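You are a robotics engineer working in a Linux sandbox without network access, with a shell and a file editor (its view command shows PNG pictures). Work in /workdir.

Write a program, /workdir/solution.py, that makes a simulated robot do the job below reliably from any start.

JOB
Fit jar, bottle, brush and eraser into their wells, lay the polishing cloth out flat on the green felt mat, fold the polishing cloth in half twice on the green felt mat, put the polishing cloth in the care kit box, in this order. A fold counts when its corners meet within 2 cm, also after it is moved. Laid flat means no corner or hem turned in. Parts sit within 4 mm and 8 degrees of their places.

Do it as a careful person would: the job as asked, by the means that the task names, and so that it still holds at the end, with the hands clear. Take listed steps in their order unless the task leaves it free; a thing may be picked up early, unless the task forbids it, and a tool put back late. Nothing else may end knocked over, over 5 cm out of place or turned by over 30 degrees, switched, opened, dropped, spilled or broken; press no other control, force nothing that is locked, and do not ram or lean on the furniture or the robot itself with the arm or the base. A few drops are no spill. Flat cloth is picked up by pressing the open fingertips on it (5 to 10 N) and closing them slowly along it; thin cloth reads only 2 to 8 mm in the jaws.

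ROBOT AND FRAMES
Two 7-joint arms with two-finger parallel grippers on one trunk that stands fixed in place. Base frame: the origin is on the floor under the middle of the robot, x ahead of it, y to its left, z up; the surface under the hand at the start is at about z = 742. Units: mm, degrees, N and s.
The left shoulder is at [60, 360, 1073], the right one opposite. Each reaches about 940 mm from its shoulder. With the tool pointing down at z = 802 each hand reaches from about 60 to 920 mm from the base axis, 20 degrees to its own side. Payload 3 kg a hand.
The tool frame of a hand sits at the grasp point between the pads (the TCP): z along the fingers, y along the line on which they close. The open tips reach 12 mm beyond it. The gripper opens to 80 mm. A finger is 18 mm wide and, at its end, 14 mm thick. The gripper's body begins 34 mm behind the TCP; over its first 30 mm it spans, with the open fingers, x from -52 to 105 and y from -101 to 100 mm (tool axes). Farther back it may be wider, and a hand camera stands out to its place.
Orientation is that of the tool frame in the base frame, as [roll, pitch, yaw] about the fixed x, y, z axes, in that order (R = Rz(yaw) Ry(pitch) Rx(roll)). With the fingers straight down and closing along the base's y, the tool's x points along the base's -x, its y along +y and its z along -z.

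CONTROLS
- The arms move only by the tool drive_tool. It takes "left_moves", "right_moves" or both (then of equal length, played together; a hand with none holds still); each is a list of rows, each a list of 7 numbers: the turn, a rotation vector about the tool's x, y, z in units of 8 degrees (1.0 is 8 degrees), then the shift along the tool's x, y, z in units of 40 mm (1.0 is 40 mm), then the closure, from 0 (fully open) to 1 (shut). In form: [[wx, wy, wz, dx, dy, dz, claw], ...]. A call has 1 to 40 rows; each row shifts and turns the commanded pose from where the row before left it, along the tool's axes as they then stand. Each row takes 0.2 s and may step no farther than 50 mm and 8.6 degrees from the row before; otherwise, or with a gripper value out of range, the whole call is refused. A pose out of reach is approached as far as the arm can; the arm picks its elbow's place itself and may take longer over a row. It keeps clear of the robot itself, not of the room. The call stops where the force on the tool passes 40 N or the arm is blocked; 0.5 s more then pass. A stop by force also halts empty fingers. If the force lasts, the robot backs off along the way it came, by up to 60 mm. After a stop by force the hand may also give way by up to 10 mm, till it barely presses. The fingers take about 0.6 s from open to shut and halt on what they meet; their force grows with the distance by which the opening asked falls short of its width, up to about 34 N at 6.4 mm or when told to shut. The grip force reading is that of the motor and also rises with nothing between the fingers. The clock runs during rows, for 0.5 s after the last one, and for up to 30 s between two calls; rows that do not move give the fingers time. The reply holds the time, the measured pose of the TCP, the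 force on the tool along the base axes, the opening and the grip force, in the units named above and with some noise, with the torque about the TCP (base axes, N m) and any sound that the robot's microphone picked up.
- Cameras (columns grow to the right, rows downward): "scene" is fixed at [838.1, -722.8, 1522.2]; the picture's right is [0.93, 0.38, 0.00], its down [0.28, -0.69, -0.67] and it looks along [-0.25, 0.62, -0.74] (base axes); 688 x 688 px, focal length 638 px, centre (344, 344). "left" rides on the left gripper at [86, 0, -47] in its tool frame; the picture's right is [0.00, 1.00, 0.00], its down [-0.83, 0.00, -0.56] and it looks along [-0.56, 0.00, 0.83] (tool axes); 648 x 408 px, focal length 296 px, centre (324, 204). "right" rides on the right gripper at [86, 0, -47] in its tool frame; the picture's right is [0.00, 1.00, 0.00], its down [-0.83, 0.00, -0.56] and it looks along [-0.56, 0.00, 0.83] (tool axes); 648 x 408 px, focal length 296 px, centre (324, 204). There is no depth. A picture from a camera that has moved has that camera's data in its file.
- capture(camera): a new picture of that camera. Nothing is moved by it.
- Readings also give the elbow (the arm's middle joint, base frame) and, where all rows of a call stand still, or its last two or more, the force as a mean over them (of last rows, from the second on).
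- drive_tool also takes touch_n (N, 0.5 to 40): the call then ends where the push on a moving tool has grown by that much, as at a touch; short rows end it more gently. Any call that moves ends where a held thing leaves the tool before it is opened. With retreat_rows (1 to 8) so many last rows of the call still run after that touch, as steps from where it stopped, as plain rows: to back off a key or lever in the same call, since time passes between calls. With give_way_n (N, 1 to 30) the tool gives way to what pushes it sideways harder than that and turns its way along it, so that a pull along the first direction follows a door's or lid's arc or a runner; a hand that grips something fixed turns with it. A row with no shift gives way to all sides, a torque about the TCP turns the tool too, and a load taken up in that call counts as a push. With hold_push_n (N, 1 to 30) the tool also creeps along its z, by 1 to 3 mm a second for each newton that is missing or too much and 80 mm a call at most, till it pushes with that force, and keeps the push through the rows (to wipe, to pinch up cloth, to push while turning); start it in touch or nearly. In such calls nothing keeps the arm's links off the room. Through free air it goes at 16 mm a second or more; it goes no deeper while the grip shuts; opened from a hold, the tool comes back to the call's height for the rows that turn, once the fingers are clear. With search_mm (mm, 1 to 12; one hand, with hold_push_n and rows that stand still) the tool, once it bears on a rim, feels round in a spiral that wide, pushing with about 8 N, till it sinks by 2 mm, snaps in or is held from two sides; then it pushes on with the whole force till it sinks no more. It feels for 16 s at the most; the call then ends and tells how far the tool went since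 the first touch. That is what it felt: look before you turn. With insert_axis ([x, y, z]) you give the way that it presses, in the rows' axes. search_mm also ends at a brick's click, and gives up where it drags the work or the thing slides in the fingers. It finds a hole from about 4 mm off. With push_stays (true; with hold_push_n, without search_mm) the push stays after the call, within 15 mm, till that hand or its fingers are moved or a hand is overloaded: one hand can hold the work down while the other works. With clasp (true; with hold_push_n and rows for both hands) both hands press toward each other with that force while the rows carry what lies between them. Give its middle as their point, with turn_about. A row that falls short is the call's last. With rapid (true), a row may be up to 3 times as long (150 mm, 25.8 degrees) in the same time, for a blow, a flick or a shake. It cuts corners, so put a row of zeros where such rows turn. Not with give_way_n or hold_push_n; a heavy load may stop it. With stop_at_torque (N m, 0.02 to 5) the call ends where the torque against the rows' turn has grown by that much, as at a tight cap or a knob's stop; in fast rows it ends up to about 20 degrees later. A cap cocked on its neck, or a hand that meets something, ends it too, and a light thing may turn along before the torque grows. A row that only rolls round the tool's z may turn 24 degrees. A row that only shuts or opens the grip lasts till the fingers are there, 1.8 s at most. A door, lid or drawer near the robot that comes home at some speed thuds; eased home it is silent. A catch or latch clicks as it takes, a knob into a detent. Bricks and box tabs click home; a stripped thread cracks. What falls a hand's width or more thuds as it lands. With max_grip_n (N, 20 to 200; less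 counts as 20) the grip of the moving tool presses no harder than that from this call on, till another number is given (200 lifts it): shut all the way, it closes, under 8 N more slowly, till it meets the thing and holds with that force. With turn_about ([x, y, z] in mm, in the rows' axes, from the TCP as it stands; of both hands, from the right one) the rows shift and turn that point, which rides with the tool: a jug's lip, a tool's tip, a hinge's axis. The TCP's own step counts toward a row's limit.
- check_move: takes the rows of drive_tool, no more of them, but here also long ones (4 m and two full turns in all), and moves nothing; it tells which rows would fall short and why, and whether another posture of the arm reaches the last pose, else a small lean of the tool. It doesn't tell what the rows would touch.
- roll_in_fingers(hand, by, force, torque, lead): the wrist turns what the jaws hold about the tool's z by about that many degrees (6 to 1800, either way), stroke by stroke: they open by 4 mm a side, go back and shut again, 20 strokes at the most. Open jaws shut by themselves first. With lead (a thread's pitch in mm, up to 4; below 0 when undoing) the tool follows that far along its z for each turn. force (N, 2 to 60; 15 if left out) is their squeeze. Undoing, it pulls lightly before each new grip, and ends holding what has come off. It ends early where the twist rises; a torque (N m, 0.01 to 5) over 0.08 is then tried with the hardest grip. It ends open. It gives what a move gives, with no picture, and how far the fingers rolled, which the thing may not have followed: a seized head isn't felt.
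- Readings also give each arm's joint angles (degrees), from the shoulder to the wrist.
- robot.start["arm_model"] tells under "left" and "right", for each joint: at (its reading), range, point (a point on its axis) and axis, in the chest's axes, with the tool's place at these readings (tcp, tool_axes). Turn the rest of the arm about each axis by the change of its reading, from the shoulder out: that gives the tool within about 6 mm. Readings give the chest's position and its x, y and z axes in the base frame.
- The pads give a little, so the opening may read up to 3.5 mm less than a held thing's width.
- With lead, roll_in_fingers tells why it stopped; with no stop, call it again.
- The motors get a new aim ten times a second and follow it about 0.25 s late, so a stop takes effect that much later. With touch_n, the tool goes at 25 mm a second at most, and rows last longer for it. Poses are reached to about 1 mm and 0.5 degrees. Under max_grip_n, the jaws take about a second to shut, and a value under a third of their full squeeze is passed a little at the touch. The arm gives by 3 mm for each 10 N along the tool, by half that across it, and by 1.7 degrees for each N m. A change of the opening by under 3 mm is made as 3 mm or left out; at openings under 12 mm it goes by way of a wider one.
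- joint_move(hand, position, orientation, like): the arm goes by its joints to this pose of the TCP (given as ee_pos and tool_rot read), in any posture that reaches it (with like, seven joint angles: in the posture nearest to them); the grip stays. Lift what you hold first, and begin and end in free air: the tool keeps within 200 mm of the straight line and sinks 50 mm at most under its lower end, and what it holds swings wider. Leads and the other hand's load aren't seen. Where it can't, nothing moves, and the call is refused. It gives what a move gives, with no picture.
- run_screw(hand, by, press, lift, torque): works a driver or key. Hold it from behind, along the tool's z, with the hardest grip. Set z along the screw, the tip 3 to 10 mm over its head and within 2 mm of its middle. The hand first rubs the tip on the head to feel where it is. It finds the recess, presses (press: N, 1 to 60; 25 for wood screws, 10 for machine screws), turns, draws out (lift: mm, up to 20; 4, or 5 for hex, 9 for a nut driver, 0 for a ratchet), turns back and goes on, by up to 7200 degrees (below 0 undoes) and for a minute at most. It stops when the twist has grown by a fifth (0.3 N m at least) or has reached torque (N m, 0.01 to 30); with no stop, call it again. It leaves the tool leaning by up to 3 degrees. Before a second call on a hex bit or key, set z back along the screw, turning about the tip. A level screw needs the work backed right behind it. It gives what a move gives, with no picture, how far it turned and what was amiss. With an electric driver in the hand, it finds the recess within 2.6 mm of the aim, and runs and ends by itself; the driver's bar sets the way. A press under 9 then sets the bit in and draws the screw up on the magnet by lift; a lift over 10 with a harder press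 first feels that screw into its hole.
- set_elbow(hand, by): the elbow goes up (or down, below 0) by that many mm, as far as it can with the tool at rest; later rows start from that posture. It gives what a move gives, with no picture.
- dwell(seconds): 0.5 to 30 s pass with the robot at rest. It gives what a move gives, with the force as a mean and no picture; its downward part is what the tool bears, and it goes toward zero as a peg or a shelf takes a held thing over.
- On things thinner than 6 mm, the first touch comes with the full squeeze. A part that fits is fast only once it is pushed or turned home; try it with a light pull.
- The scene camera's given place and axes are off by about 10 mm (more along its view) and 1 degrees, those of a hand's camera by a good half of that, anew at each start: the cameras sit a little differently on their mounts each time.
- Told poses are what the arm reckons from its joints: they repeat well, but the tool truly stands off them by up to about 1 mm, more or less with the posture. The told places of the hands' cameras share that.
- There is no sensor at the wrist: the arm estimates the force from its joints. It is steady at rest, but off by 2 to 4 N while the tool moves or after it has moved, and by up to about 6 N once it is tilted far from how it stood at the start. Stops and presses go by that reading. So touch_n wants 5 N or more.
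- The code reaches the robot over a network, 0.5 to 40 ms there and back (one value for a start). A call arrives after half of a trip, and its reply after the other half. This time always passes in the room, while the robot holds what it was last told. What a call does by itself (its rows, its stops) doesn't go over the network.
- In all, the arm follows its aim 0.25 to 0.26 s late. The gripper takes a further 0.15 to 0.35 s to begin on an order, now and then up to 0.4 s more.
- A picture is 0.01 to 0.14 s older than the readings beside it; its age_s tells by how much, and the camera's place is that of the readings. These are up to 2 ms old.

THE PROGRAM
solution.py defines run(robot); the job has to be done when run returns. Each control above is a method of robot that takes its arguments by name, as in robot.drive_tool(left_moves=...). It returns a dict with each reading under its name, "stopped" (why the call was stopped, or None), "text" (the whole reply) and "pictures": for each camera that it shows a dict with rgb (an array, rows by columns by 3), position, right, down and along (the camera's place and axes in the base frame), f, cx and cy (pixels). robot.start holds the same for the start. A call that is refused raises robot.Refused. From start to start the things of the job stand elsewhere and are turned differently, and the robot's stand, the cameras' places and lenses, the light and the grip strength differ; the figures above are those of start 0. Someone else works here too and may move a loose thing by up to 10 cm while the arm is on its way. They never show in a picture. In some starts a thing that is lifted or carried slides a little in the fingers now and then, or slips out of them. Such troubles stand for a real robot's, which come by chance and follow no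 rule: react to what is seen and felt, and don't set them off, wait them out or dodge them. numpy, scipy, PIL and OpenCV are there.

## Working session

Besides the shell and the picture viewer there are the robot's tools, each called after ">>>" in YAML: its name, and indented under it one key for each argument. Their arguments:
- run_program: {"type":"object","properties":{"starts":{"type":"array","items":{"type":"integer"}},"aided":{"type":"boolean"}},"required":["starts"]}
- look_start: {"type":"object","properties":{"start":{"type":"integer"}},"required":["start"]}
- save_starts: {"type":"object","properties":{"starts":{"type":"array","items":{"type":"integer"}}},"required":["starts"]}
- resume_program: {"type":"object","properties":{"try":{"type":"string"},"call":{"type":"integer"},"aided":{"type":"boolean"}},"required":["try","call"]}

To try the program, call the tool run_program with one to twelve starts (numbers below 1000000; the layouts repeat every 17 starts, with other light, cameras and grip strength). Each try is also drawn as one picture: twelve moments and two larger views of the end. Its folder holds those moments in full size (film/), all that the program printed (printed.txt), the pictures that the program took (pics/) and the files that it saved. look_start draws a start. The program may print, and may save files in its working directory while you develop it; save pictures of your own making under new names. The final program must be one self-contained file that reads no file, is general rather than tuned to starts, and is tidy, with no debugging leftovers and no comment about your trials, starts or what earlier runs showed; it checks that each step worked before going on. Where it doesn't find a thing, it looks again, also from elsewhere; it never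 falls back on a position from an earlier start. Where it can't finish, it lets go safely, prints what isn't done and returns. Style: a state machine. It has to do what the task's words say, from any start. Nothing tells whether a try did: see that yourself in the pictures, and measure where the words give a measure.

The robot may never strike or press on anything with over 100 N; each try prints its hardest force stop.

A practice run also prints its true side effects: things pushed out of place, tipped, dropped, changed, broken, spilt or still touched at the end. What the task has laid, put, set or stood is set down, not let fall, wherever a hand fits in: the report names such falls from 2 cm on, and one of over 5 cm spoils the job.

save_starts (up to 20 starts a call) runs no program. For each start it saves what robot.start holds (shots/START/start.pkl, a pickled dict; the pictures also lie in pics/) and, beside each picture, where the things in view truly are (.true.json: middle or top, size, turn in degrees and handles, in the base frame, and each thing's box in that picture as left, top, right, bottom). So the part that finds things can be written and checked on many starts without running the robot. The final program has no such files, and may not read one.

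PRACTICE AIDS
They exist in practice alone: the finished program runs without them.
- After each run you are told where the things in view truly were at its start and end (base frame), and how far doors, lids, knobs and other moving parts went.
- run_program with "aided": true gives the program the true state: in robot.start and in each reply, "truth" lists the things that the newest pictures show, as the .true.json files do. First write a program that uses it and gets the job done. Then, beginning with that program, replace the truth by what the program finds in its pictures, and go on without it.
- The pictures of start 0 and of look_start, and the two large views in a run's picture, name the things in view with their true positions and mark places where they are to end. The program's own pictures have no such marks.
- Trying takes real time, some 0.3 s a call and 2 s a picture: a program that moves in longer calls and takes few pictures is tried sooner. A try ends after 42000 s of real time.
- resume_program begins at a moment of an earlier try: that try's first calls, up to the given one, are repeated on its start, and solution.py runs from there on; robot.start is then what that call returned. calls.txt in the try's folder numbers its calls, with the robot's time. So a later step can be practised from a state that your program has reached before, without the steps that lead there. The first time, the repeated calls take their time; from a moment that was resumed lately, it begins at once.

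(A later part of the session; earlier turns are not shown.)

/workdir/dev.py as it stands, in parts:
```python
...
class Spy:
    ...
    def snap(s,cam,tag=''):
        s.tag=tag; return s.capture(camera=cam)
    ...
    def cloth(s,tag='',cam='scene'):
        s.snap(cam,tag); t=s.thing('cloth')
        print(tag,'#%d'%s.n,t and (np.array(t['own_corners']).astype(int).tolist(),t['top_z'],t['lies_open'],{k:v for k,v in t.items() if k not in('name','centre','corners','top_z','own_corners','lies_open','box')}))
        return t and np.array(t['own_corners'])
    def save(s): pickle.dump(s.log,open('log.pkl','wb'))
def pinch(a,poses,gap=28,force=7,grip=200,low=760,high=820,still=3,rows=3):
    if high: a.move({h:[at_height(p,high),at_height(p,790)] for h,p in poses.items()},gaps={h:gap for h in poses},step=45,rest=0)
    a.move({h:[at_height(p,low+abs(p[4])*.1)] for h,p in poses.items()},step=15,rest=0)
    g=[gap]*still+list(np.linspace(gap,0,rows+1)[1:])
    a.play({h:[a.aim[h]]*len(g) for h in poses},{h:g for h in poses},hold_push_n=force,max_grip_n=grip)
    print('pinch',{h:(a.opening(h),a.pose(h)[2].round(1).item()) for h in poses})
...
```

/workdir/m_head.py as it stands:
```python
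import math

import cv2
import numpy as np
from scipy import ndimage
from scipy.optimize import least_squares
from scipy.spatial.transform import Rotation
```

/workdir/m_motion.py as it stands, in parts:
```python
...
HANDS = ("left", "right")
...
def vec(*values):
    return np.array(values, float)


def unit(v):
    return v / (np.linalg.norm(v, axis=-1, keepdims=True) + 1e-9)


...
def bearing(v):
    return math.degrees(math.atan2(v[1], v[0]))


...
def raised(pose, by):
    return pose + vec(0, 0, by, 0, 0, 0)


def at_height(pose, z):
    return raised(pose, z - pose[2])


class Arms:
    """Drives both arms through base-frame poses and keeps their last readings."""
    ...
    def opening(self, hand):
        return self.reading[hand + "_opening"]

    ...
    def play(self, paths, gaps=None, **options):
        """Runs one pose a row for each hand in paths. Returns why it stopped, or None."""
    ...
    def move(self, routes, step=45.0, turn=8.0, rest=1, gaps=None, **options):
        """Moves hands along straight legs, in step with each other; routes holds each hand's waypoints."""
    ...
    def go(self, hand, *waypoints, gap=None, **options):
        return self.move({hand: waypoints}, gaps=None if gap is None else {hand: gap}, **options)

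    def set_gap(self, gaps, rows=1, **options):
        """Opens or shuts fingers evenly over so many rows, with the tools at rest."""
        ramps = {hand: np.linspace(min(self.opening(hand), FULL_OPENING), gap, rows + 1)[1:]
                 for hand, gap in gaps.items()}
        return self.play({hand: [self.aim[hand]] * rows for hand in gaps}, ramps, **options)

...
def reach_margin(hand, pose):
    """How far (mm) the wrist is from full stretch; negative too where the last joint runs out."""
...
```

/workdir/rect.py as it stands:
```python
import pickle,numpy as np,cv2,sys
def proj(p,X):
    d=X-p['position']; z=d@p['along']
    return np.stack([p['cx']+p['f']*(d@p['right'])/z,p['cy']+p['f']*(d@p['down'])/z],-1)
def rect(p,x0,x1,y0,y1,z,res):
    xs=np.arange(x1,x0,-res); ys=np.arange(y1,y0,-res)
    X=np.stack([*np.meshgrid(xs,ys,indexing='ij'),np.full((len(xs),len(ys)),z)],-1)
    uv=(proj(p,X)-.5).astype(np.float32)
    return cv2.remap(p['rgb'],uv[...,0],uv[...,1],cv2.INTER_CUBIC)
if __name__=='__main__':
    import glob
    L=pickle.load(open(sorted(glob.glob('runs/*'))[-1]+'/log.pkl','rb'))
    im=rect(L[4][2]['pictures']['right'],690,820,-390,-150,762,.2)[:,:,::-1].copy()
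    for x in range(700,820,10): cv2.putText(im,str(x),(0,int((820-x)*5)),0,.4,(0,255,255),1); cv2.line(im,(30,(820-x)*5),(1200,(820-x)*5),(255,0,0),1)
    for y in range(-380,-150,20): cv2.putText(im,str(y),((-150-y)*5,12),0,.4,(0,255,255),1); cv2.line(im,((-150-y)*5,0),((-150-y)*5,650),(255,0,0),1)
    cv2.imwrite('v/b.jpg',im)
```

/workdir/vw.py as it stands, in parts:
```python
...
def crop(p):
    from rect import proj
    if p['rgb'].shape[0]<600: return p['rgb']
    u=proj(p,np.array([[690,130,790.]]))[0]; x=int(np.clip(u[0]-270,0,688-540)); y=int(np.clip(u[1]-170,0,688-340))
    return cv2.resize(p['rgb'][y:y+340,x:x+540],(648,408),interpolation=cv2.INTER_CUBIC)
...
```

View /workdir/v/a.jpg

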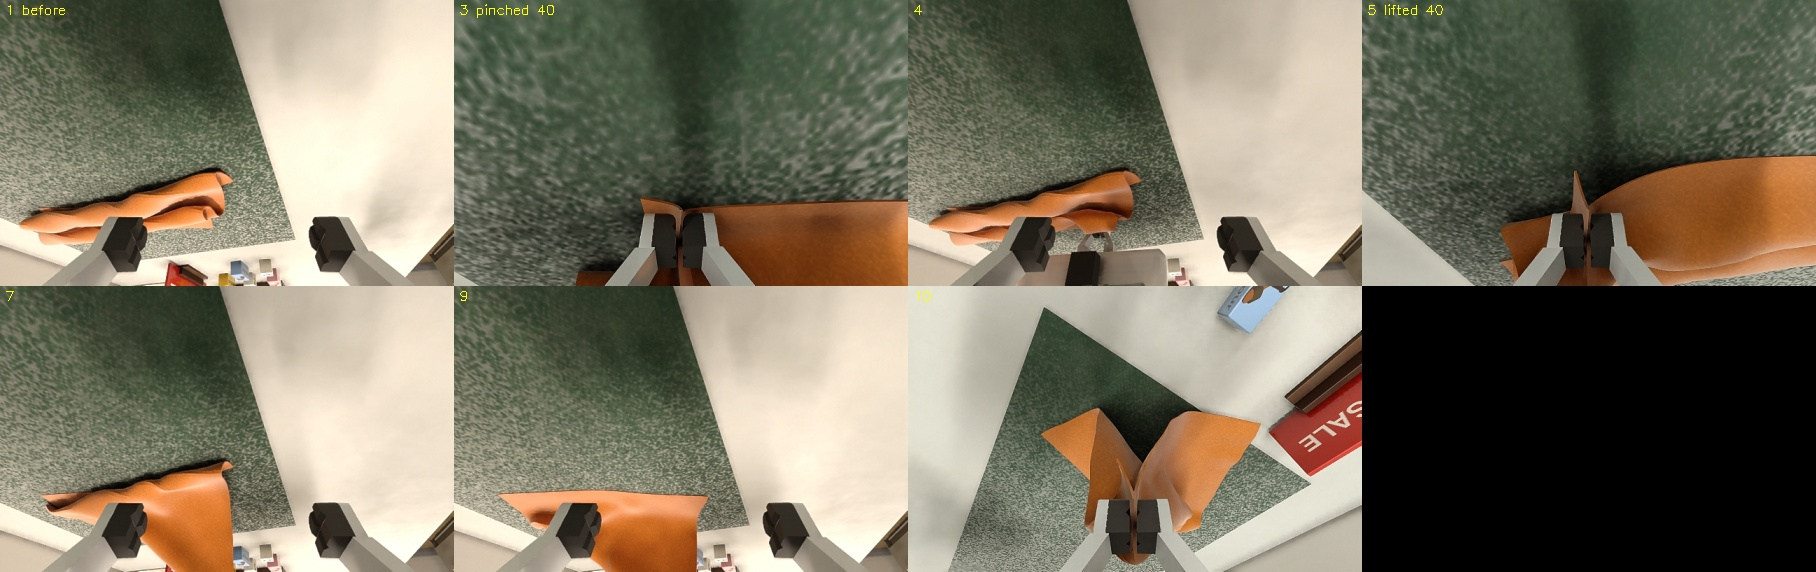

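```bash
cd /workdir; tail -3 runs/009_start10/calls.txt; cat > solution.py <<'E'
exec(open('/workdir/dev.py').read())
def run(robot):
    r=Spy(robot); a=Arms(r)
    try:
        C=r.cloth('0')[:,:2]
        h='left'
        e=unit(C[3]-C[0]); n=vec(-e[1],e[0]); yaw=bearing(e)
        a.go('right',vec(470,120,900,55,-10,0)); r.snap('right','before')
        P=vec(*(C[0]+e*27-n*23),0,yaw-45,0,0)
        pinch(a,{h:P},gap=40,rows=1,still=3); r.snap(h,'pinched')
        if a.opening(h)<.5: return
        q=vec(*(C[1]+n*125+e*10),755+130,yaw-45,0,0)
        a.go(h,at_height(a.aim[h],790),q,step=30,rest=0); r.cloth('up1'); r.snap('right')
        q=vec(*(C[1]+n*140-e*30),755+190,yaw-45,0,0)
        a.go(h,q,step=25); C=r.cloth('up2')[:,:2]; r.snap('right')
        q=vec(*(C[1]+n*175-e*10),755+130,yaw-45,0,0)
        a.go(h,q,step=25); C=r.cloth('up3')[:,:2]; r.snap('right'); r.snap(h)
        e=unit(C[2]-C[1]); n=vec(-e[1],e[0]); yaw=bearing(e)
        P=vec(*(C[1]+e*24+n*24),0,yaw+45,12,0); print(P,reach_margin('right',at_height(P,756)))
        pinch(a,{'right':P},gap=40,rows=1,still=3); r.snap('right','pinched'); r.cloth('both')
    finally: r.save()
E
```

```text
119 194.3 s capture
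120 194.4 s capture
121 194.4 s capture
```

>>> resume_program:
  try: "006_start10"
  call: 103
  aided: true

```text
start 10: the program ran to its end; ended at 200 s after 22 calls; force stops 0; side effects: care cloth is still touched; picture: runs/010_start10/film.png
truly, at the start (base frame, mm): shoe cream jar middle [737.0, -102.0, 763.0], turned 55.0 degrees; sole wash bottle middle [649.0, -152.0, 788.0], turned -33.0 degrees; polish brush middle [583.0, -143.0, 760.0], turned -86.0 degrees; suede eraser middle [587.0, -61.0, 758.0], turned -165.0 degrees; polishing cloth middle [727.0, 243.0, 753.0], its own corners [[623.0, 332.0, 744.0], [550.0, 220.0, 743.0], [834.0, 187.0, 743.0], [899.0, 280.0, 749.0]], 39% lying open; green felt mat top [710.0, -15.0, 742.0], turned 90.0 degrees; care kit box top [616.0, -320.0, 746.0], turned -90.0 degrees; care kit box middle [655.0, -320.0, 755.0], turned -90.0 degrees
truly, at the end (base frame, mm): shoe cream jar middle [758.0, -256.0, 771.0], turned 28.0 degrees; sole wash bottle middle [757.0, -312.0, 796.0], turned -44.0 degrees; polish brush middle [775.0, -378.0, 768.0], turned -90.0 degrees; suede eraser middle [734.0, -379.0, 766.0], turned -90.0 degrees; polishing cloth middle [635.0, 319.0, 773.0], its own corners [[525.0, 440.0, 877.0], [527.0, 261.0, 743.0], [810.0, 230.0, 756.0], [629.0, 408.0, 744.0]], 41% lying open; green felt mat top [710.0, -15.0, 742.0], turned 90.0 degrees; care kit box top [616.0, -321.0, 746.0], turned -90.0 degrees; number one cube middle [580.0, 540.0, 754.0], turned -96.0 degrees; harbour style block middle [642.0, 545.0, 754.0], turned -87.0 degrees; sale header middle [780.0, 560.0, 781.0], turned -90.0 degrees; header rack middle [780.0, 560.0, 750.0],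 turned -90.0 degrees
0 #1 ([[623, 332, 744], [550, 220, 743], [834, 187, 743], [899, 280, 749]], 774.0, 0.39, {})
pinch {'left': (3.2, 755.9)}
up1 #9 ([[550, 357, 876], [550, 221, 743], [836, 193, 743], [760, 396, 743]], 882.0, 0.48, {})
up2 #12 ([[514, 380, 937], [535, 250, 743], [821, 236, 757], [630, 408, 744]], 943.0, 0.41, {})
up3 #15 ([[525, 441, 877], [535, 250, 743], [820, 240, 756], [629, 408, 744]], 882.0, 0.42, {})
[559.82682721 273.14365249   0.          42.99044619  12.
   0.        ] 15.142283327331825
pinch {'right': (0.0, 757.9)}
both #22 ([[525, 440, 877], [527, 261, 743], [810, 230, 756], [629, 408, 744]], 883.0, 0.41, {})
```

```bash
cd /workdir; R=$(ls -d runs/* | tail -1); grep -E "hold|stop" $R/trace.txt | cut -c1-220; python3 vw.py - 4 .7 $(seq 1 13)
```

```text
#6 t=188.5 real 46 n=4 {'hold_push_n': 7, 'max_grip_n': 200}  | l [645.3, 303.6, 755.9] [179.8, 0.3, 124.4] F[-1.7, -1.9, 7.0] o3.2 g5
#20 t=200.0 real 30 n=4 {'hold_push_n': 7, 'max_grip_n': 200}  | r [560.7, 275.0, 757.9] [-179.7, 12.1, -136.6] F[3.8, -0.9, 6.5] o0.0 g34
```

View /workdir/v/a.jpg

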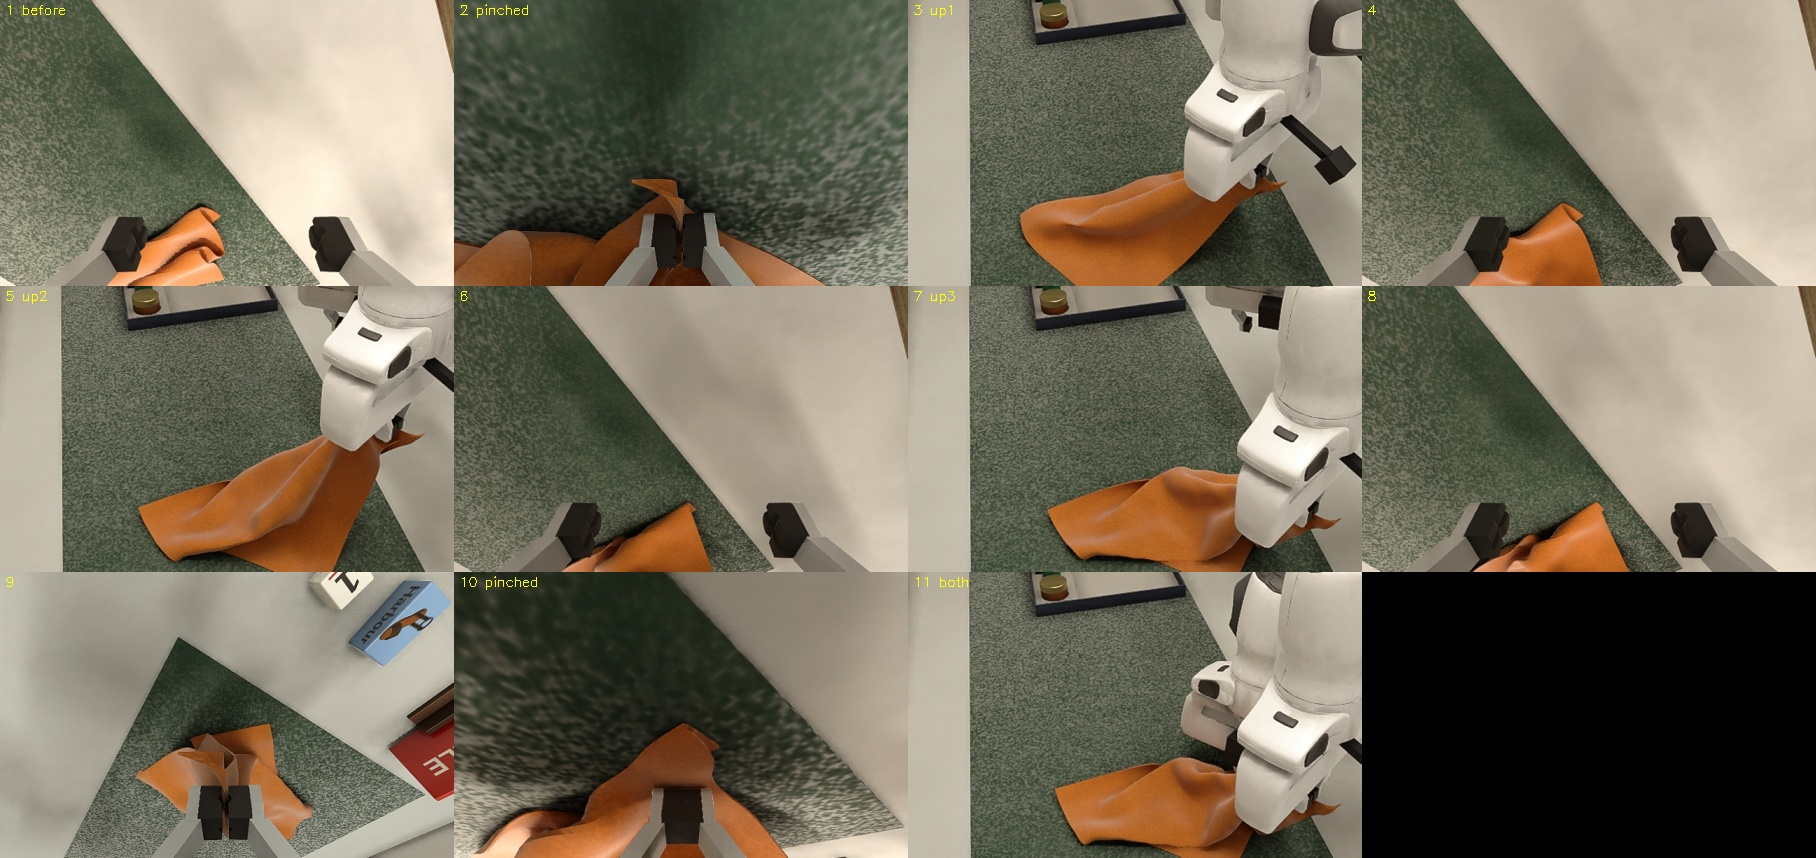

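```bash
cd /workdir; cat > solution.py <<'E'
exec(open('/workdir/dev.py').read())
def run(robot):
    r=Spy(robot); a=Arms(r)
    try:
        C=r.cloth('0')[:,:2]
        h='left'
        e=unit(C[2]-C[1]); n=vec(-e[1],e[0]); yaw=bearing(e)
        P=vec(*(C[1]+e*125-n*10),0,yaw,0,0)
        a.go(h,at_height(P,900),gap=40); r.snap(h,'before')
        pinch(a,{h:P},gap=40,rows=1,still=3); r.snap(h,'pinched')
        if a.opening(h)<.5: return
        a.go(h,at_height(a.aim[h],764),vec(660,-130,764,0,0,0),step=30,rest=0); r.cloth('moved'); r.snap(h)
        a.set_gap({h:30}); a.go(h,raised(a.aim[h],60),vec(600,-50,930,0,-15,0)); C=r.cloth('free',h)[:,:2]; r.snap('scene')
        e=unit(C[3]-C[0]); n=vec(-e[1],e[0]); yaw=bearing(e)
        P=vec(*(C[0]+e*27-n*23),0,yaw-45,0,0)
        pinch(a,{h:P},gap=40,rows=1,still=3); r.snap(h,'pinched')
        if a.opening(h)<.5: return
        a.go('right',vec(540,-150,950,30,-20,0))
        q=at_height(a.aim[h],800)
        a.go(h,q+vec(0,30,0,0,0,0),q+vec(-10,120,10,0,0,0),step=30,rest=0); r.cloth('pull1'); r.snap('right')
        a.go(h,q+vec(-20,220,10,0,0,0),step=30,rest=0); r.cloth('pull2'); r.snap('right')
        a.go(h,q+vec(-30,290,0,0,0,0),step=30,rest=0); r.cloth('pull3'); r.snap('right')
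    finally: r.save()
E
```

```text
(no output)
```

>>> resume_program:
  try: "006_start10"
  call: 103
  aided: true

```text
start 10: the program ran to its end; ended at 183 s after 7 calls; force stops 0; side effects: care cloth is still touched; picture: runs/011_start10/film.png
truly, at the start (base frame, mm): shoe cream jar middle [737.0, -102.0, 763.0], turned 55.0 degrees; sole wash bottle middle [649.0, -152.0, 788.0], turned -33.0 degrees; polish brush middle [583.0, -143.0, 760.0], turned -86.0 degrees; suede eraser middle [587.0, -61.0, 758.0], turned -165.0 degrees; polishing cloth middle [727.0, 243.0, 753.0], its own corners [[623.0, 332.0, 744.0], [550.0, 220.0, 743.0], [834.0, 187.0, 743.0], [899.0, 280.0, 749.0]], 39% lying open; green felt mat top [710.0, -15.0, 742.0], turned 90.0 degrees; care kit box top [616.0, -320.0, 746.0], turned -90.0 degrees; care kit box middle [655.0, -320.0, 755.0], turned -90.0 degrees
truly, at the end (base frame, mm): shoe cream jar middle [758.0, -256.0, 771.0], turned 28.0 degrees; sole wash bottle middle [757.0, -312.0, 796.0], turned -44.0 degrees; polish brush middle [775.0, -378.0, 768.0], turned -90.0 degrees; suede eraser middle [734.0, -379.0, 766.0], turned -90.0 degrees; polishing cloth middle [720.0, 233.0, 751.0], its own corners [[609.0, 321.0, 744.0], [554.0, 217.0, 743.0], [828.0, 185.0, 743.0], [888.0, 278.0, 750.0]], 39% lying open; green felt mat top [710.0, -15.0, 742.0], turned 90.0 degrees; care kit box top [616.0, -321.0, 746.0], turned -90.0 degrees; sale header middle [780.0, 560.0, 781.0], turned -90.0 degrees; care kit box middle [655.0, -321.0, 755.0], turned -90.0 degrees
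0 #1 ([[623, 332, 744], [550, 220, 743], [834, 187, 743], [899, 280, 749]], 774.0, 0.39, {})
pinch {'left': (0.0, 756.8)}
```

```bash
cd /workdir; R=$(ls -d runs/* | tail -1); grep -E "hold|stop" $R/trace.txt | cut -c1-220; python3 vw.py - 4 .7 1 2 3 4 5 7 8 9 10 11 12 13
```

```text
#6 t=182.7 real 23 n=4 {'hold_push_n': 7, 'max_grip_n': 200}  | l [673.3, 195.6, 756.8] [179.8, 0.0, 173.4] F[-0.5, 2.4, 6.6] o0.0 g33
```

View /workdir/v/a.jpg

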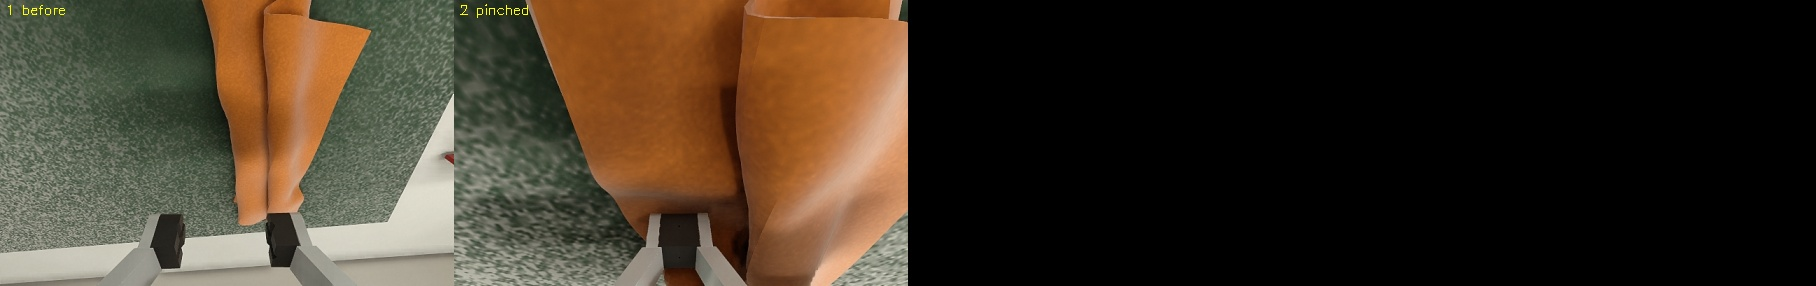

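```bash
cd /workdir; cat > solution.py <<'E'
exec(open('/workdir/dev.py').read())
def run(robot):
    r=Spy(robot); a=Arms(r)
    try:
        C=r.cloth('0')[:,:2]
        h='left'
        e=unit(C[2]-C[1]); n=vec(-e[1],e[0]); yaw=bearing(e)
        P=vec(*(C[1]+e*135-n*2),0,yaw-90,0,0)
        a.go(h,at_height(P,850),gap=80); r.snap(h,'before')
        a.go(h,at_height(P,790),rest=0); a.go(h,at_height(P,761),step=15,rest=0)
        a.play({h:[a.aim[h]]*3},hold_push_n=5); r.cloth('pressed'); r.snap(h)
        for k in range(2):
            a.go(h,a.aim[h]+vec(0,-50,0,0,0,0),step=15,rest=0,hold_push_n=5); r.cloth('slid'); r.snap(h)
        a.go(h,a.aim[h]+vec(0,-200,0,0,0,0),step=25,rest=0,hold_push_n=5); r.cloth('slid'); r.snap(h)
        a.go(h,raised(a.aim[h],60),vec(660,-50,950,0,-15,0)); C=r.cloth('free',h)[:,:2]; r.snap('scene')
    finally: r.save()
E
```

```text
(no output)
```

>>> resume_program:
  try: "006_start10"
  call: 103
  aided: true

```text
start 10: the program ran to its end; ended at 192 s after 20 calls; force stops 0; side effects: none; picture: runs/012_start10/film.png
truly, at the start (base frame, mm): shoe cream jar middle [737.0, -102.0, 763.0], turned 55.0 degrees; sole wash bottle middle [649.0, -152.0, 788.0], turned -33.0 degrees; polish brush middle [583.0, -143.0, 760.0], turned -86.0 degrees; suede eraser middle [587.0, -61.0, 758.0], turned -165.0 degrees; polishing cloth middle [727.0, 243.0, 753.0], its own corners [[623.0, 332.0, 744.0], [550.0, 220.0, 743.0], [834.0, 187.0, 743.0], [899.0, 280.0, 749.0]], 39% lying open; green felt mat top [710.0, -15.0, 742.0], turned 90.0 degrees; care kit box top [616.0, -320.0, 746.0], turned -90.0 degrees; care kit box middle [655.0, -320.0, 755.0], turned -90.0 degrees
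truly, at the end (base frame, mm): shoe cream jar middle [758.0, -256.0, 771.0], turned 28.0 degrees; sole wash bottle middle [757.0, -312.0, 796.0], turned -44.0 degrees; polish brush middle [775.0, -378.0, 768.0], turned -90.0 degrees; suede eraser middle [734.0, -379.0, 766.0], turned -90.0 degrees; polishing cloth middle [681.0, 36.0, 750.0], its own corners [[532.0, 133.0, 744.0], [547.0, -67.0, 743.0], [797.0, 55.0, 743.0], [825.0, 132.0, 748.0]], 59% lying open; green felt mat top [710.0, -15.0, 742.0], turned 90.0 degrees; care kit box top [616.0, -321.0, 746.0], turned -90.0 degrees; care kit box middle [655.0, -321.0, 755.0], turned -90.0 degrees
0 #1 ([[623, 332, 744], [550, 220, 743], [834, 187, 743], [899, 280, 749]], 774.0, 0.39, {})
pressed #7 ([[623, 332, 744], [550, 220, 743], [834, 187, 743], [899, 280, 750]], 775.0, 0.39, {})
slid #10 ([[620, 332, 744], [555, 205, 743], [836, 187, 743], [889, 283, 750]], 780.0, 0.43, {})
slid #13 ([[620, 338, 744], [554, 154, 743], [835, 184, 743], [879, 258, 749]], 775.0, 0.53, {})
slid #16 ([[532, 133, 744], [548, -67, 743], [797, 55, 743], [824, 131, 748]], 776.0, 0.59, {})
free #19 ([[532, 133, 744], [547, -67, 743], [797, 55, 743], [825, 132, 748]], 776.0, 0.59, {})
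```

```bash
cd /workdir; R=$(ls -d runs/* | tail -1); grep -E "hold|stop" $R/trace.txt | cut -c1-220; python3 vw.py - 4 .6 1 3 5 7 8 9 10 11
```

```text
#6 t=182.6 real 7 n=3 {'hold_push_n': 5}  | l [684.3, 202.1, 760.7] [-179.9, 0.0, 83.4] F[0.2, -1.2, 3.6] o80.0 g0
#9 t=184.0 real 9 n=4 {'hold_push_n': 5}  | l [684.5, 152.7, 755.8] [-179.8, -0.2, 83.3] F[0.5, 2.1, 5.7] o80.0 g0
#12 t=185.4 real 7 n=4 {'hold_push_n': 5}  | l [684.6, 103.0, 755.9] [-179.8, -0.2, 83.3] F[1.7, 2.0, 6.4] o80.0 g0
#15 t=187.7 real 12 n=8 {'hold_push_n': 5}  | l [684.4, -97.6, 755.9] [-179.7, -0.2, 83.2] F[1.0, 1.9, 6.8] o80.0 g0
```

View /workdir/v/a.jpg

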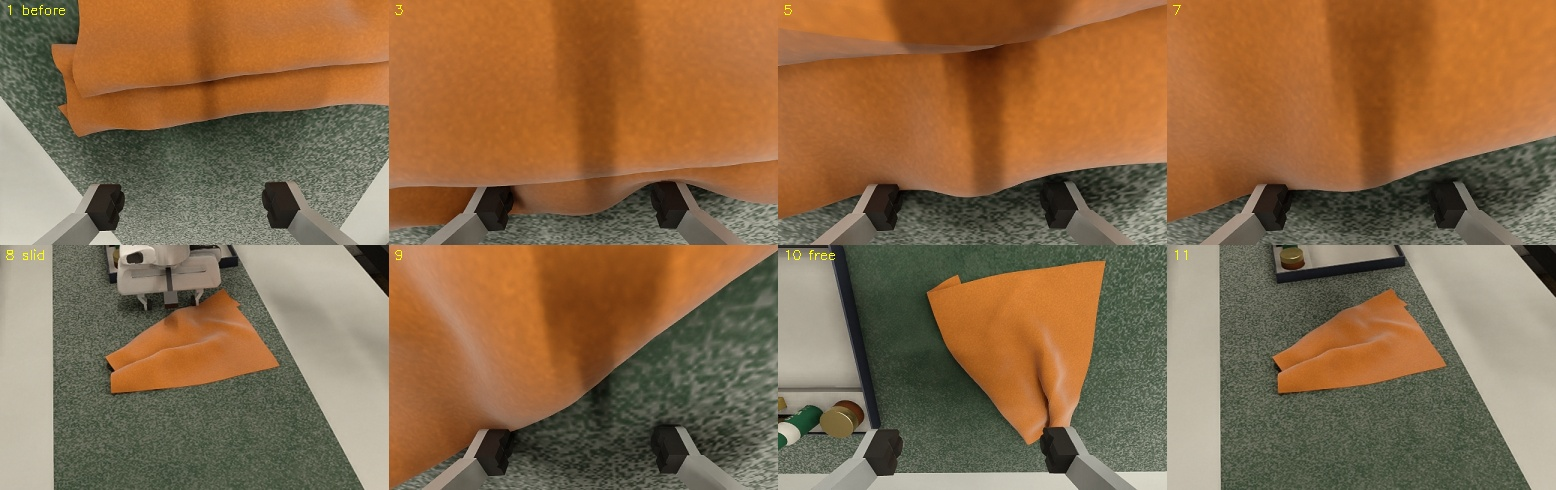

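```bash
cd /workdir; cat >> dev.py <<'E'
def press(a,poses,gap=80,force=5,high=820):
    a.move({h:[at_height(p,high),at_height(p,780)] for h,p in poses.items()},gaps={h:gap for h in poses},rest=0)
    a.move({h:[at_height(p,759+abs(p[4])*.08)] for h,p in poses.items()},step=12,rest=0)
    a.play({h:[a.aim[h]]*3 for h in poses},hold_push_n=force)
def slide(a,poses,force=5,step=25):
    a.move({h:[at_height(p,a.aim[h][2])] for h,p in poses.items()},step=step,turn=5,rest=0,hold_push_n=force)
def lift(a,*hs,by=60): a.move({h:[raised(a.aim[h],by)] for h in hs},step=30,rest=0)
E
cat > solution.py <<'E'
exec(open('/workdir/dev.py').read())
def run(robot):
    r=Spy(robot); a=Arms(r)
    try:
        C=r.cloth('0')[:,:2]
        h='left'
        e=unit(C[3]-C[0]); n=vec(-e[1],e[0]); yaw=bearing(e)
        P=vec(*(C[0]+e*165-n*14),0,yaw-90,0,0)
        a.go('right',vec(600,-150,1000,45,-15,0))
        press(a,{h:P}); r.snap(h,'pressed')
        for k in range(3):
            slide(a,{h:a.aim[h]+vec(0,80,0,0,0,0)}); r.cloth('slid');r.snap('right')
        lift(a,h); a.go(h,vec(660,200,1020,0,-20,0)); C=r.cloth('free',h)[:,:2]; r.snap('scene')
    finally: r.save()
E
```

```text
(no output)
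```

>>> resume_program:
  try: "012_start10"
  call: 121
  aided: true

```text
start 10: the program ran to its end; ended at 207 s after 19 calls; force stops 0; side effects: none; picture: runs/013_start10/film.png
truly, at the start (base frame, mm): shoe cream jar middle [737.0, -102.0, 763.0], turned 55.0 degrees; sole wash bottle middle [649.0, -152.0, 788.0], turned -33.0 degrees; polish brush middle [583.0, -143.0, 760.0], turned -86.0 degrees; suede eraser middle [587.0, -61.0, 758.0], turned -165.0 degrees; polishing cloth middle [727.0, 243.0, 753.0], its own corners [[623.0, 332.0, 744.0], [550.0, 220.0, 743.0], [834.0, 187.0, 743.0], [899.0, 280.0, 749.0]], 39% lying open; green felt mat top [710.0, -15.0, 742.0], turned 90.0 degrees; care kit box top [616.0, -320.0, 746.0], turned -90.0 degrees; care kit box middle [655.0, -320.0, 755.0], turned -90.0 degrees
truly, at the end (base frame, mm): shoe cream jar middle [758.0, -256.0, 771.0], turned 28.0 degrees; sole wash bottle middle [757.0, -312.0, 796.0], turned -44.0 degrees; polish brush middle [775.0, -378.0, 768.0], turned -90.0 degrees; suede eraser middle [734.0, -379.0, 766.0], turned -90.0 degrees; polishing cloth middle [677.0, 227.0, 744.0], its own corners [[535.0, 374.0, 744.0], [526.0, 75.0, 743.0], [815.0, 74.0, 743.0], [828.0, 378.0, 746.0]], 97% lying open; green felt mat top [710.0, -15.0, 742.0], turned 90.0 degrees; care kit box top [616.0, -321.0, 746.0], turned -90.0 degrees; care kit box middle [655.0, -321.0, 755.0], turned -90.0 degrees; harbour style block middle [642.0, 545.0, 754.0], turned -87.0 degrees; number one cube middle [580.0, 540.0, 754.0], turned -96.0 degrees; sale header middle [780.0, 560.0, 781.0], turned -90.0 degrees
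0 #1 ([[532, 133, 744], [547, -67, 743], [797, 55, 743], [825, 132, 748]], 776.0, 0.59, {})
slid #8 ([[535, 208, 744], [543, -58, 743], [797, 54, 743], [828, 217, 743]], 769.0, 0.75, {})
slid #11 ([[535, 293, 744], [529, 32, 743], [803, 62, 743], [828, 296, 745]], 783.0, 0.85, {})
slid #14 ([[535, 374, 744], [526, 75, 743], [815, 74, 743], [828, 378, 746]], 759.0, 0.97, {})
free #18 ([[535, 374, 744], [526, 75, 743], [815, 74, 743], [828, 378, 746]], 759.0, 0.97, {})
```

```bash
cd /workdir; R=$(ls -d runs/* | tail -1); grep -E "hold|stop" $R/trace.txt | cut -c1-220; python3 vw.py - 4 .6 1 2 3 4 5 7 8 9
```

```text
#5 t=198.9 real 5 n=3 {'hold_push_n': 5}  | l [698.1, 118.0, 755.9] [179.9, 0.1, 89.7] F[0.3, -0.7, 4.7] o80.0 g0
#7 t=200.3 real 8 n=4 {'hold_push_n': 5}  | l [698.4, 196.3, 756.3] [179.8, 0.2, 89.8] F[0.8, -3.0, 5.4] o80.0 g0
#10 t=201.7 real 10 n=4 {'hold_push_n': 5}  | l [699.1, 276.4, 756.1] [179.9, 0.2, 89.7] F[0.9, -4.0, 4.8] o80.0 g0
#13 t=203.1 real 6 n=4 {'hold_push_n': 5}  | l [699.0, 356.9, 756.2] [179.9, 0.2, 89.7] F[0.2, -4.7, 4.8] o80.0 g0
```

View /workdir/v/a.jpg

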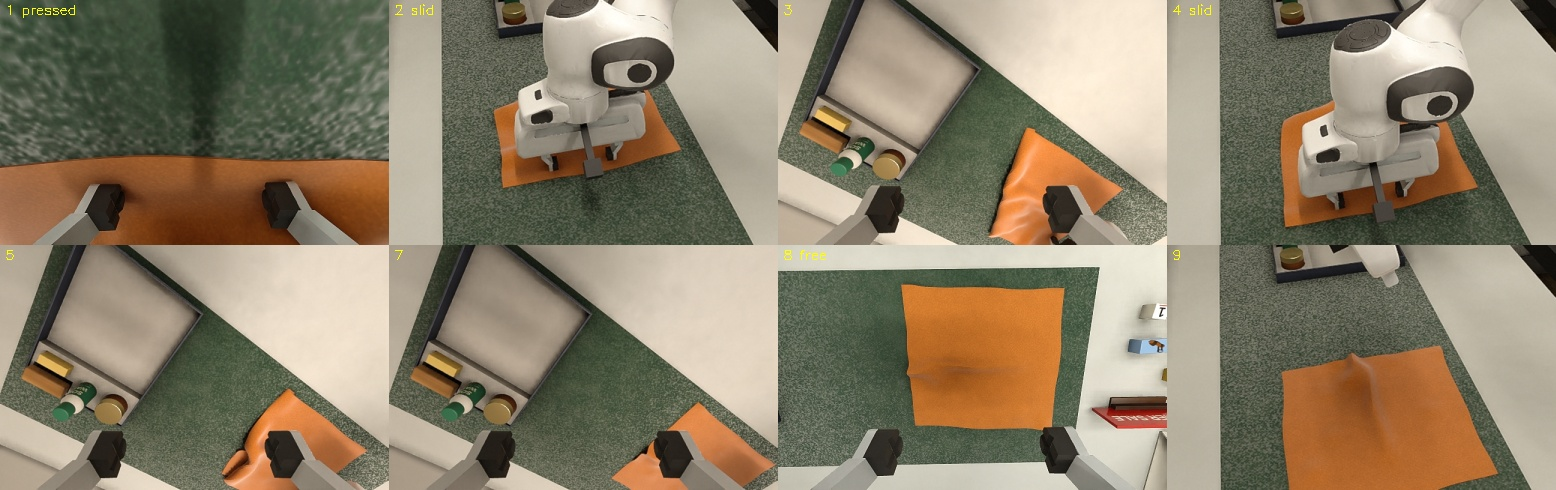

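```bash
cd /workdir; tail -2 runs/013_start10/calls.txt; cat > solution.py <<'E'
exec(open('/workdir/dev.py').read())
def sides(C): return [round(float(np.linalg.norm(C[i]-C[(i+1)%4])),1) for i in range(4)]
def run(robot):
    r=Spy(robot); a=Arms(r)
    try:
        C=r.cloth('0')[:,:2]
        h='right'
        e=unit(C[2]-C[1]); n=vec(-e[1],e[0]); yaw=bearing(e)
        P=vec(*((C[1]+C[2])/2+n*20),0,yaw+90,0,0)
        a.go('left',vec(600,330,1000,-45,-15,0))
        press(a,{h:P}); slide(a,{h:vec(P[0],-130,0,90,0,0)}); lift(a,h); a.go(h,vec(560,-300,1000,30,-15,0)); C=r.cloth('centred')[:,:2]; print(sides(C))
        h='left'
        e=unit(C[3]-C[2]); n=vec(e[1],-e[0]); yaw=bearing(n)
        P=vec(*((C[2]+C[3])/2-n*20),0,yaw,18,0); print(reach_margin(h,at_height(P,757)))
        a.go(h,at_height(P,900))
        press(a,{h:P}); slide(a,{h:P+vec(*n*25,0,0,0,0)}); lift(a,h); a.go(h,vec(660,100,1020,0,-20,0)); C=r.cloth('flat',h)[:,:2]; print(sides(C))
        L=(C[0]+C[3])/2; R=(C[1]+C[2])/2; u=unit(L-R); d=vec(-u[1],u[0]); yaw=bearing(u)-90
        PL=vec(*(L-u*35),0,yaw-90,0,0); PR=vec(*(R+u*35),0,yaw+90,0,0)
        a.move({'left':[at_height(PL,900)],'right':[at_height(PR,900)]},rest=0)
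        pinch(a,{'left':PL,'right':PR},gap=44,rows=1,still=3); r.cloth('pinched'); r.snap('left')
        if min(a.opening(h) for h in HANDS)<.5: return
        def both(*pts,**k): a.move({'left':[vec(*(PL[:2]+d*s),z,*PL[3:]) for s,z in pts],'right':[vec(*(PR[:2]+d*s),z,*PR[3:]) for s,z in pts]},**k)
        both((0,830),(-50,900),step=25,rest=2); r.cloth('hang'); r.snap('left')
        both((-20,880),(40,830),step=20,rest=0); r.cloth('half')
        both((100,785),(130,763),step=20,rest=0); r.cloth('down'); r.snap('left')
        a.set_gap({h:20 for h in HANDS}); lift(a,*HANDS,by=50)
        a.move({'left':[vec(600,100,1000,0,-20,0)],'right':[vec(560,-300,1000,30,-15,0)]},gaps={'left':80,'right':80}); r.cloth('fold1','left'); r.snap('scene')
    finally: r.save()
E
```

```text
139 207.3 s capture
140 207.4 s capture
```

>>> resume_program:
  try: "013_start10"
  call: 140
  aided: true

```text
start 10: the program ran to its end; ended at 253 s after 36 calls; force stops 0; side effects: none; picture: runs/014_start10/film.png
truly, at the start (base frame, mm): shoe cream jar middle [737.0, -102.0, 763.0], turned 55.0 degrees; sole wash bottle middle [649.0, -152.0, 788.0], turned -33.0 degrees; polish brush middle [583.0, -143.0, 760.0], turned -86.0 degrees; suede eraser middle [587.0, -61.0, 758.0], turned -165.0 degrees; polishing cloth middle [727.0, 243.0, 753.0], its own corners [[623.0, 332.0, 744.0], [550.0, 220.0, 743.0], [834.0, 187.0, 743.0], [899.0, 280.0, 749.0]], 39% lying open; green felt mat top [710.0, -15.0, 742.0], turned 90.0 degrees; care kit box top [616.0, -320.0, 746.0], turned -90.0 degrees; care kit box middle [655.0, -320.0, 755.0], turned -90.0 degrees
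truly, at the end (base frame, mm): shoe cream jar middle [758.0, -256.0, 771.0], turned 28.0 degrees; sole wash bottle middle [757.0, -312.0, 796.0], turned -44.0 degrees; polish brush middle [775.0, -378.0, 768.0], turned -90.0 degrees; suede eraser middle [734.0, -379.0, 766.0], turned -90.0 degrees; polishing cloth middle [621.0, 8.0, 745.0], its own corners [[690.0, 158.0, 743.0], [688.0, -147.0, 745.0], [692.0, -142.0, 746.0], [692.0, 164.0, 745.0]], 51% lying open; green felt mat top [710.0, -15.0, 742.0], turned 90.0 degrees; care kit box top [616.0, -321.0, 746.0], turned -90.0 degrees; care kit box middle [655.0, -321.0, 755.0], turned -90.0 degrees
0 #1 ([[535, 374, 744], [526, 75, 743], [815, 74, 743], [828, 378, 746]], 759.0, 0.97, {})
centred #9 ([[533, 153, 744], [525, -147, 743], [816, -147, 743], [826, 158, 745]], 758.0, 0.97, {})
[300.1, 291.0, 305.2, 293.0]
12.539804956699754
flat #17 ([[546, 153, 744], [532, -142, 743], [838, -147, 743], [845, 159, 745]], 748.0, 1.0, {})
[295.3, 306.0, 306.1, 299.1]
pinch {'left': (2.2, 756.0), 'right': (2.4, 755.8)}
pinched #22 ([[568, 157, 744], [555, -146, 743], [818, -150, 743], [823, 159, 744]], 762.0, 0.88, {})
hang #25 ([[736, 150, 753], [751, -143, 752], [753, -141, 750], [752, 150, 752]], 903.0, 0.11, {})
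half #28 ([[730, 153, 743], [722, -149, 745], [728, -146, 746], [750, 144, 743]], 834.0, 0.34, {})
down #30 ([[690, 158, 743], [688, -147, 745], [691, -142, 746], [690, 164, 745]], 768.0, 0.49, {})
fold1 #35 ([[690, 158, 743], [688, -147, 745], [692, -142, 746], [692, 164, 745]], 763.0, 0.51, {})
```

```bash
cd /workdir; R=$(ls -d runs/* | tail -1); grep -E "hold|stop" $R/trace.txt | cut -c1-250; sed -i 's/\[\[690,130,790.\]\]/[[670,20,800.]]/' vw.py; python3 vw.py - 4 .6 $(seq 2 13)
```

```text
#5 t=214.1 real 6 n=3 {'hold_push_n': 5}  | r [670.8, 95.0, 756.5] [179.9, 0.2, -90.4] F[0.7, -0.9, 1.1] o80.0 g0
#6 t=216.6 real 17 n=10 {'hold_push_n': 5}  | r [671.3, -129.0, 756.1] [180.0, 0.1, -89.9] F[2.8, 2.3, 6.3] o80.0 g0
#13 t=225.7 real 8 n=3 {'hold_push_n': 5}  | l [802.5, 5.0, 758.2] [180.0, 17.9, 178.3] F[-2.0, 1.4, 3.2] o80.0 g0
#14 t=226.4 real 7 n=1 {'hold_push_n': 5}  | l [824.9, 5.4, 758.4] [-180.0, 17.8, 178.2] F[-2.3, -3.2, 1.9] o80.0 g0
#21 t=241.0 real 80 n=4 {'hold_push_n': 7, 'max_grip_n': 200}  | l [696.1, 121.6, 756.0] [179.5, -0.1, 87.8] F[-0.6, -0.6, 6.8] o2.2 g43 | r [686.1, -109.7, 755.8] [-179.7, 0.0, -92.0] F[-0.1, -1.0, 7.9] o2.4 g19
```

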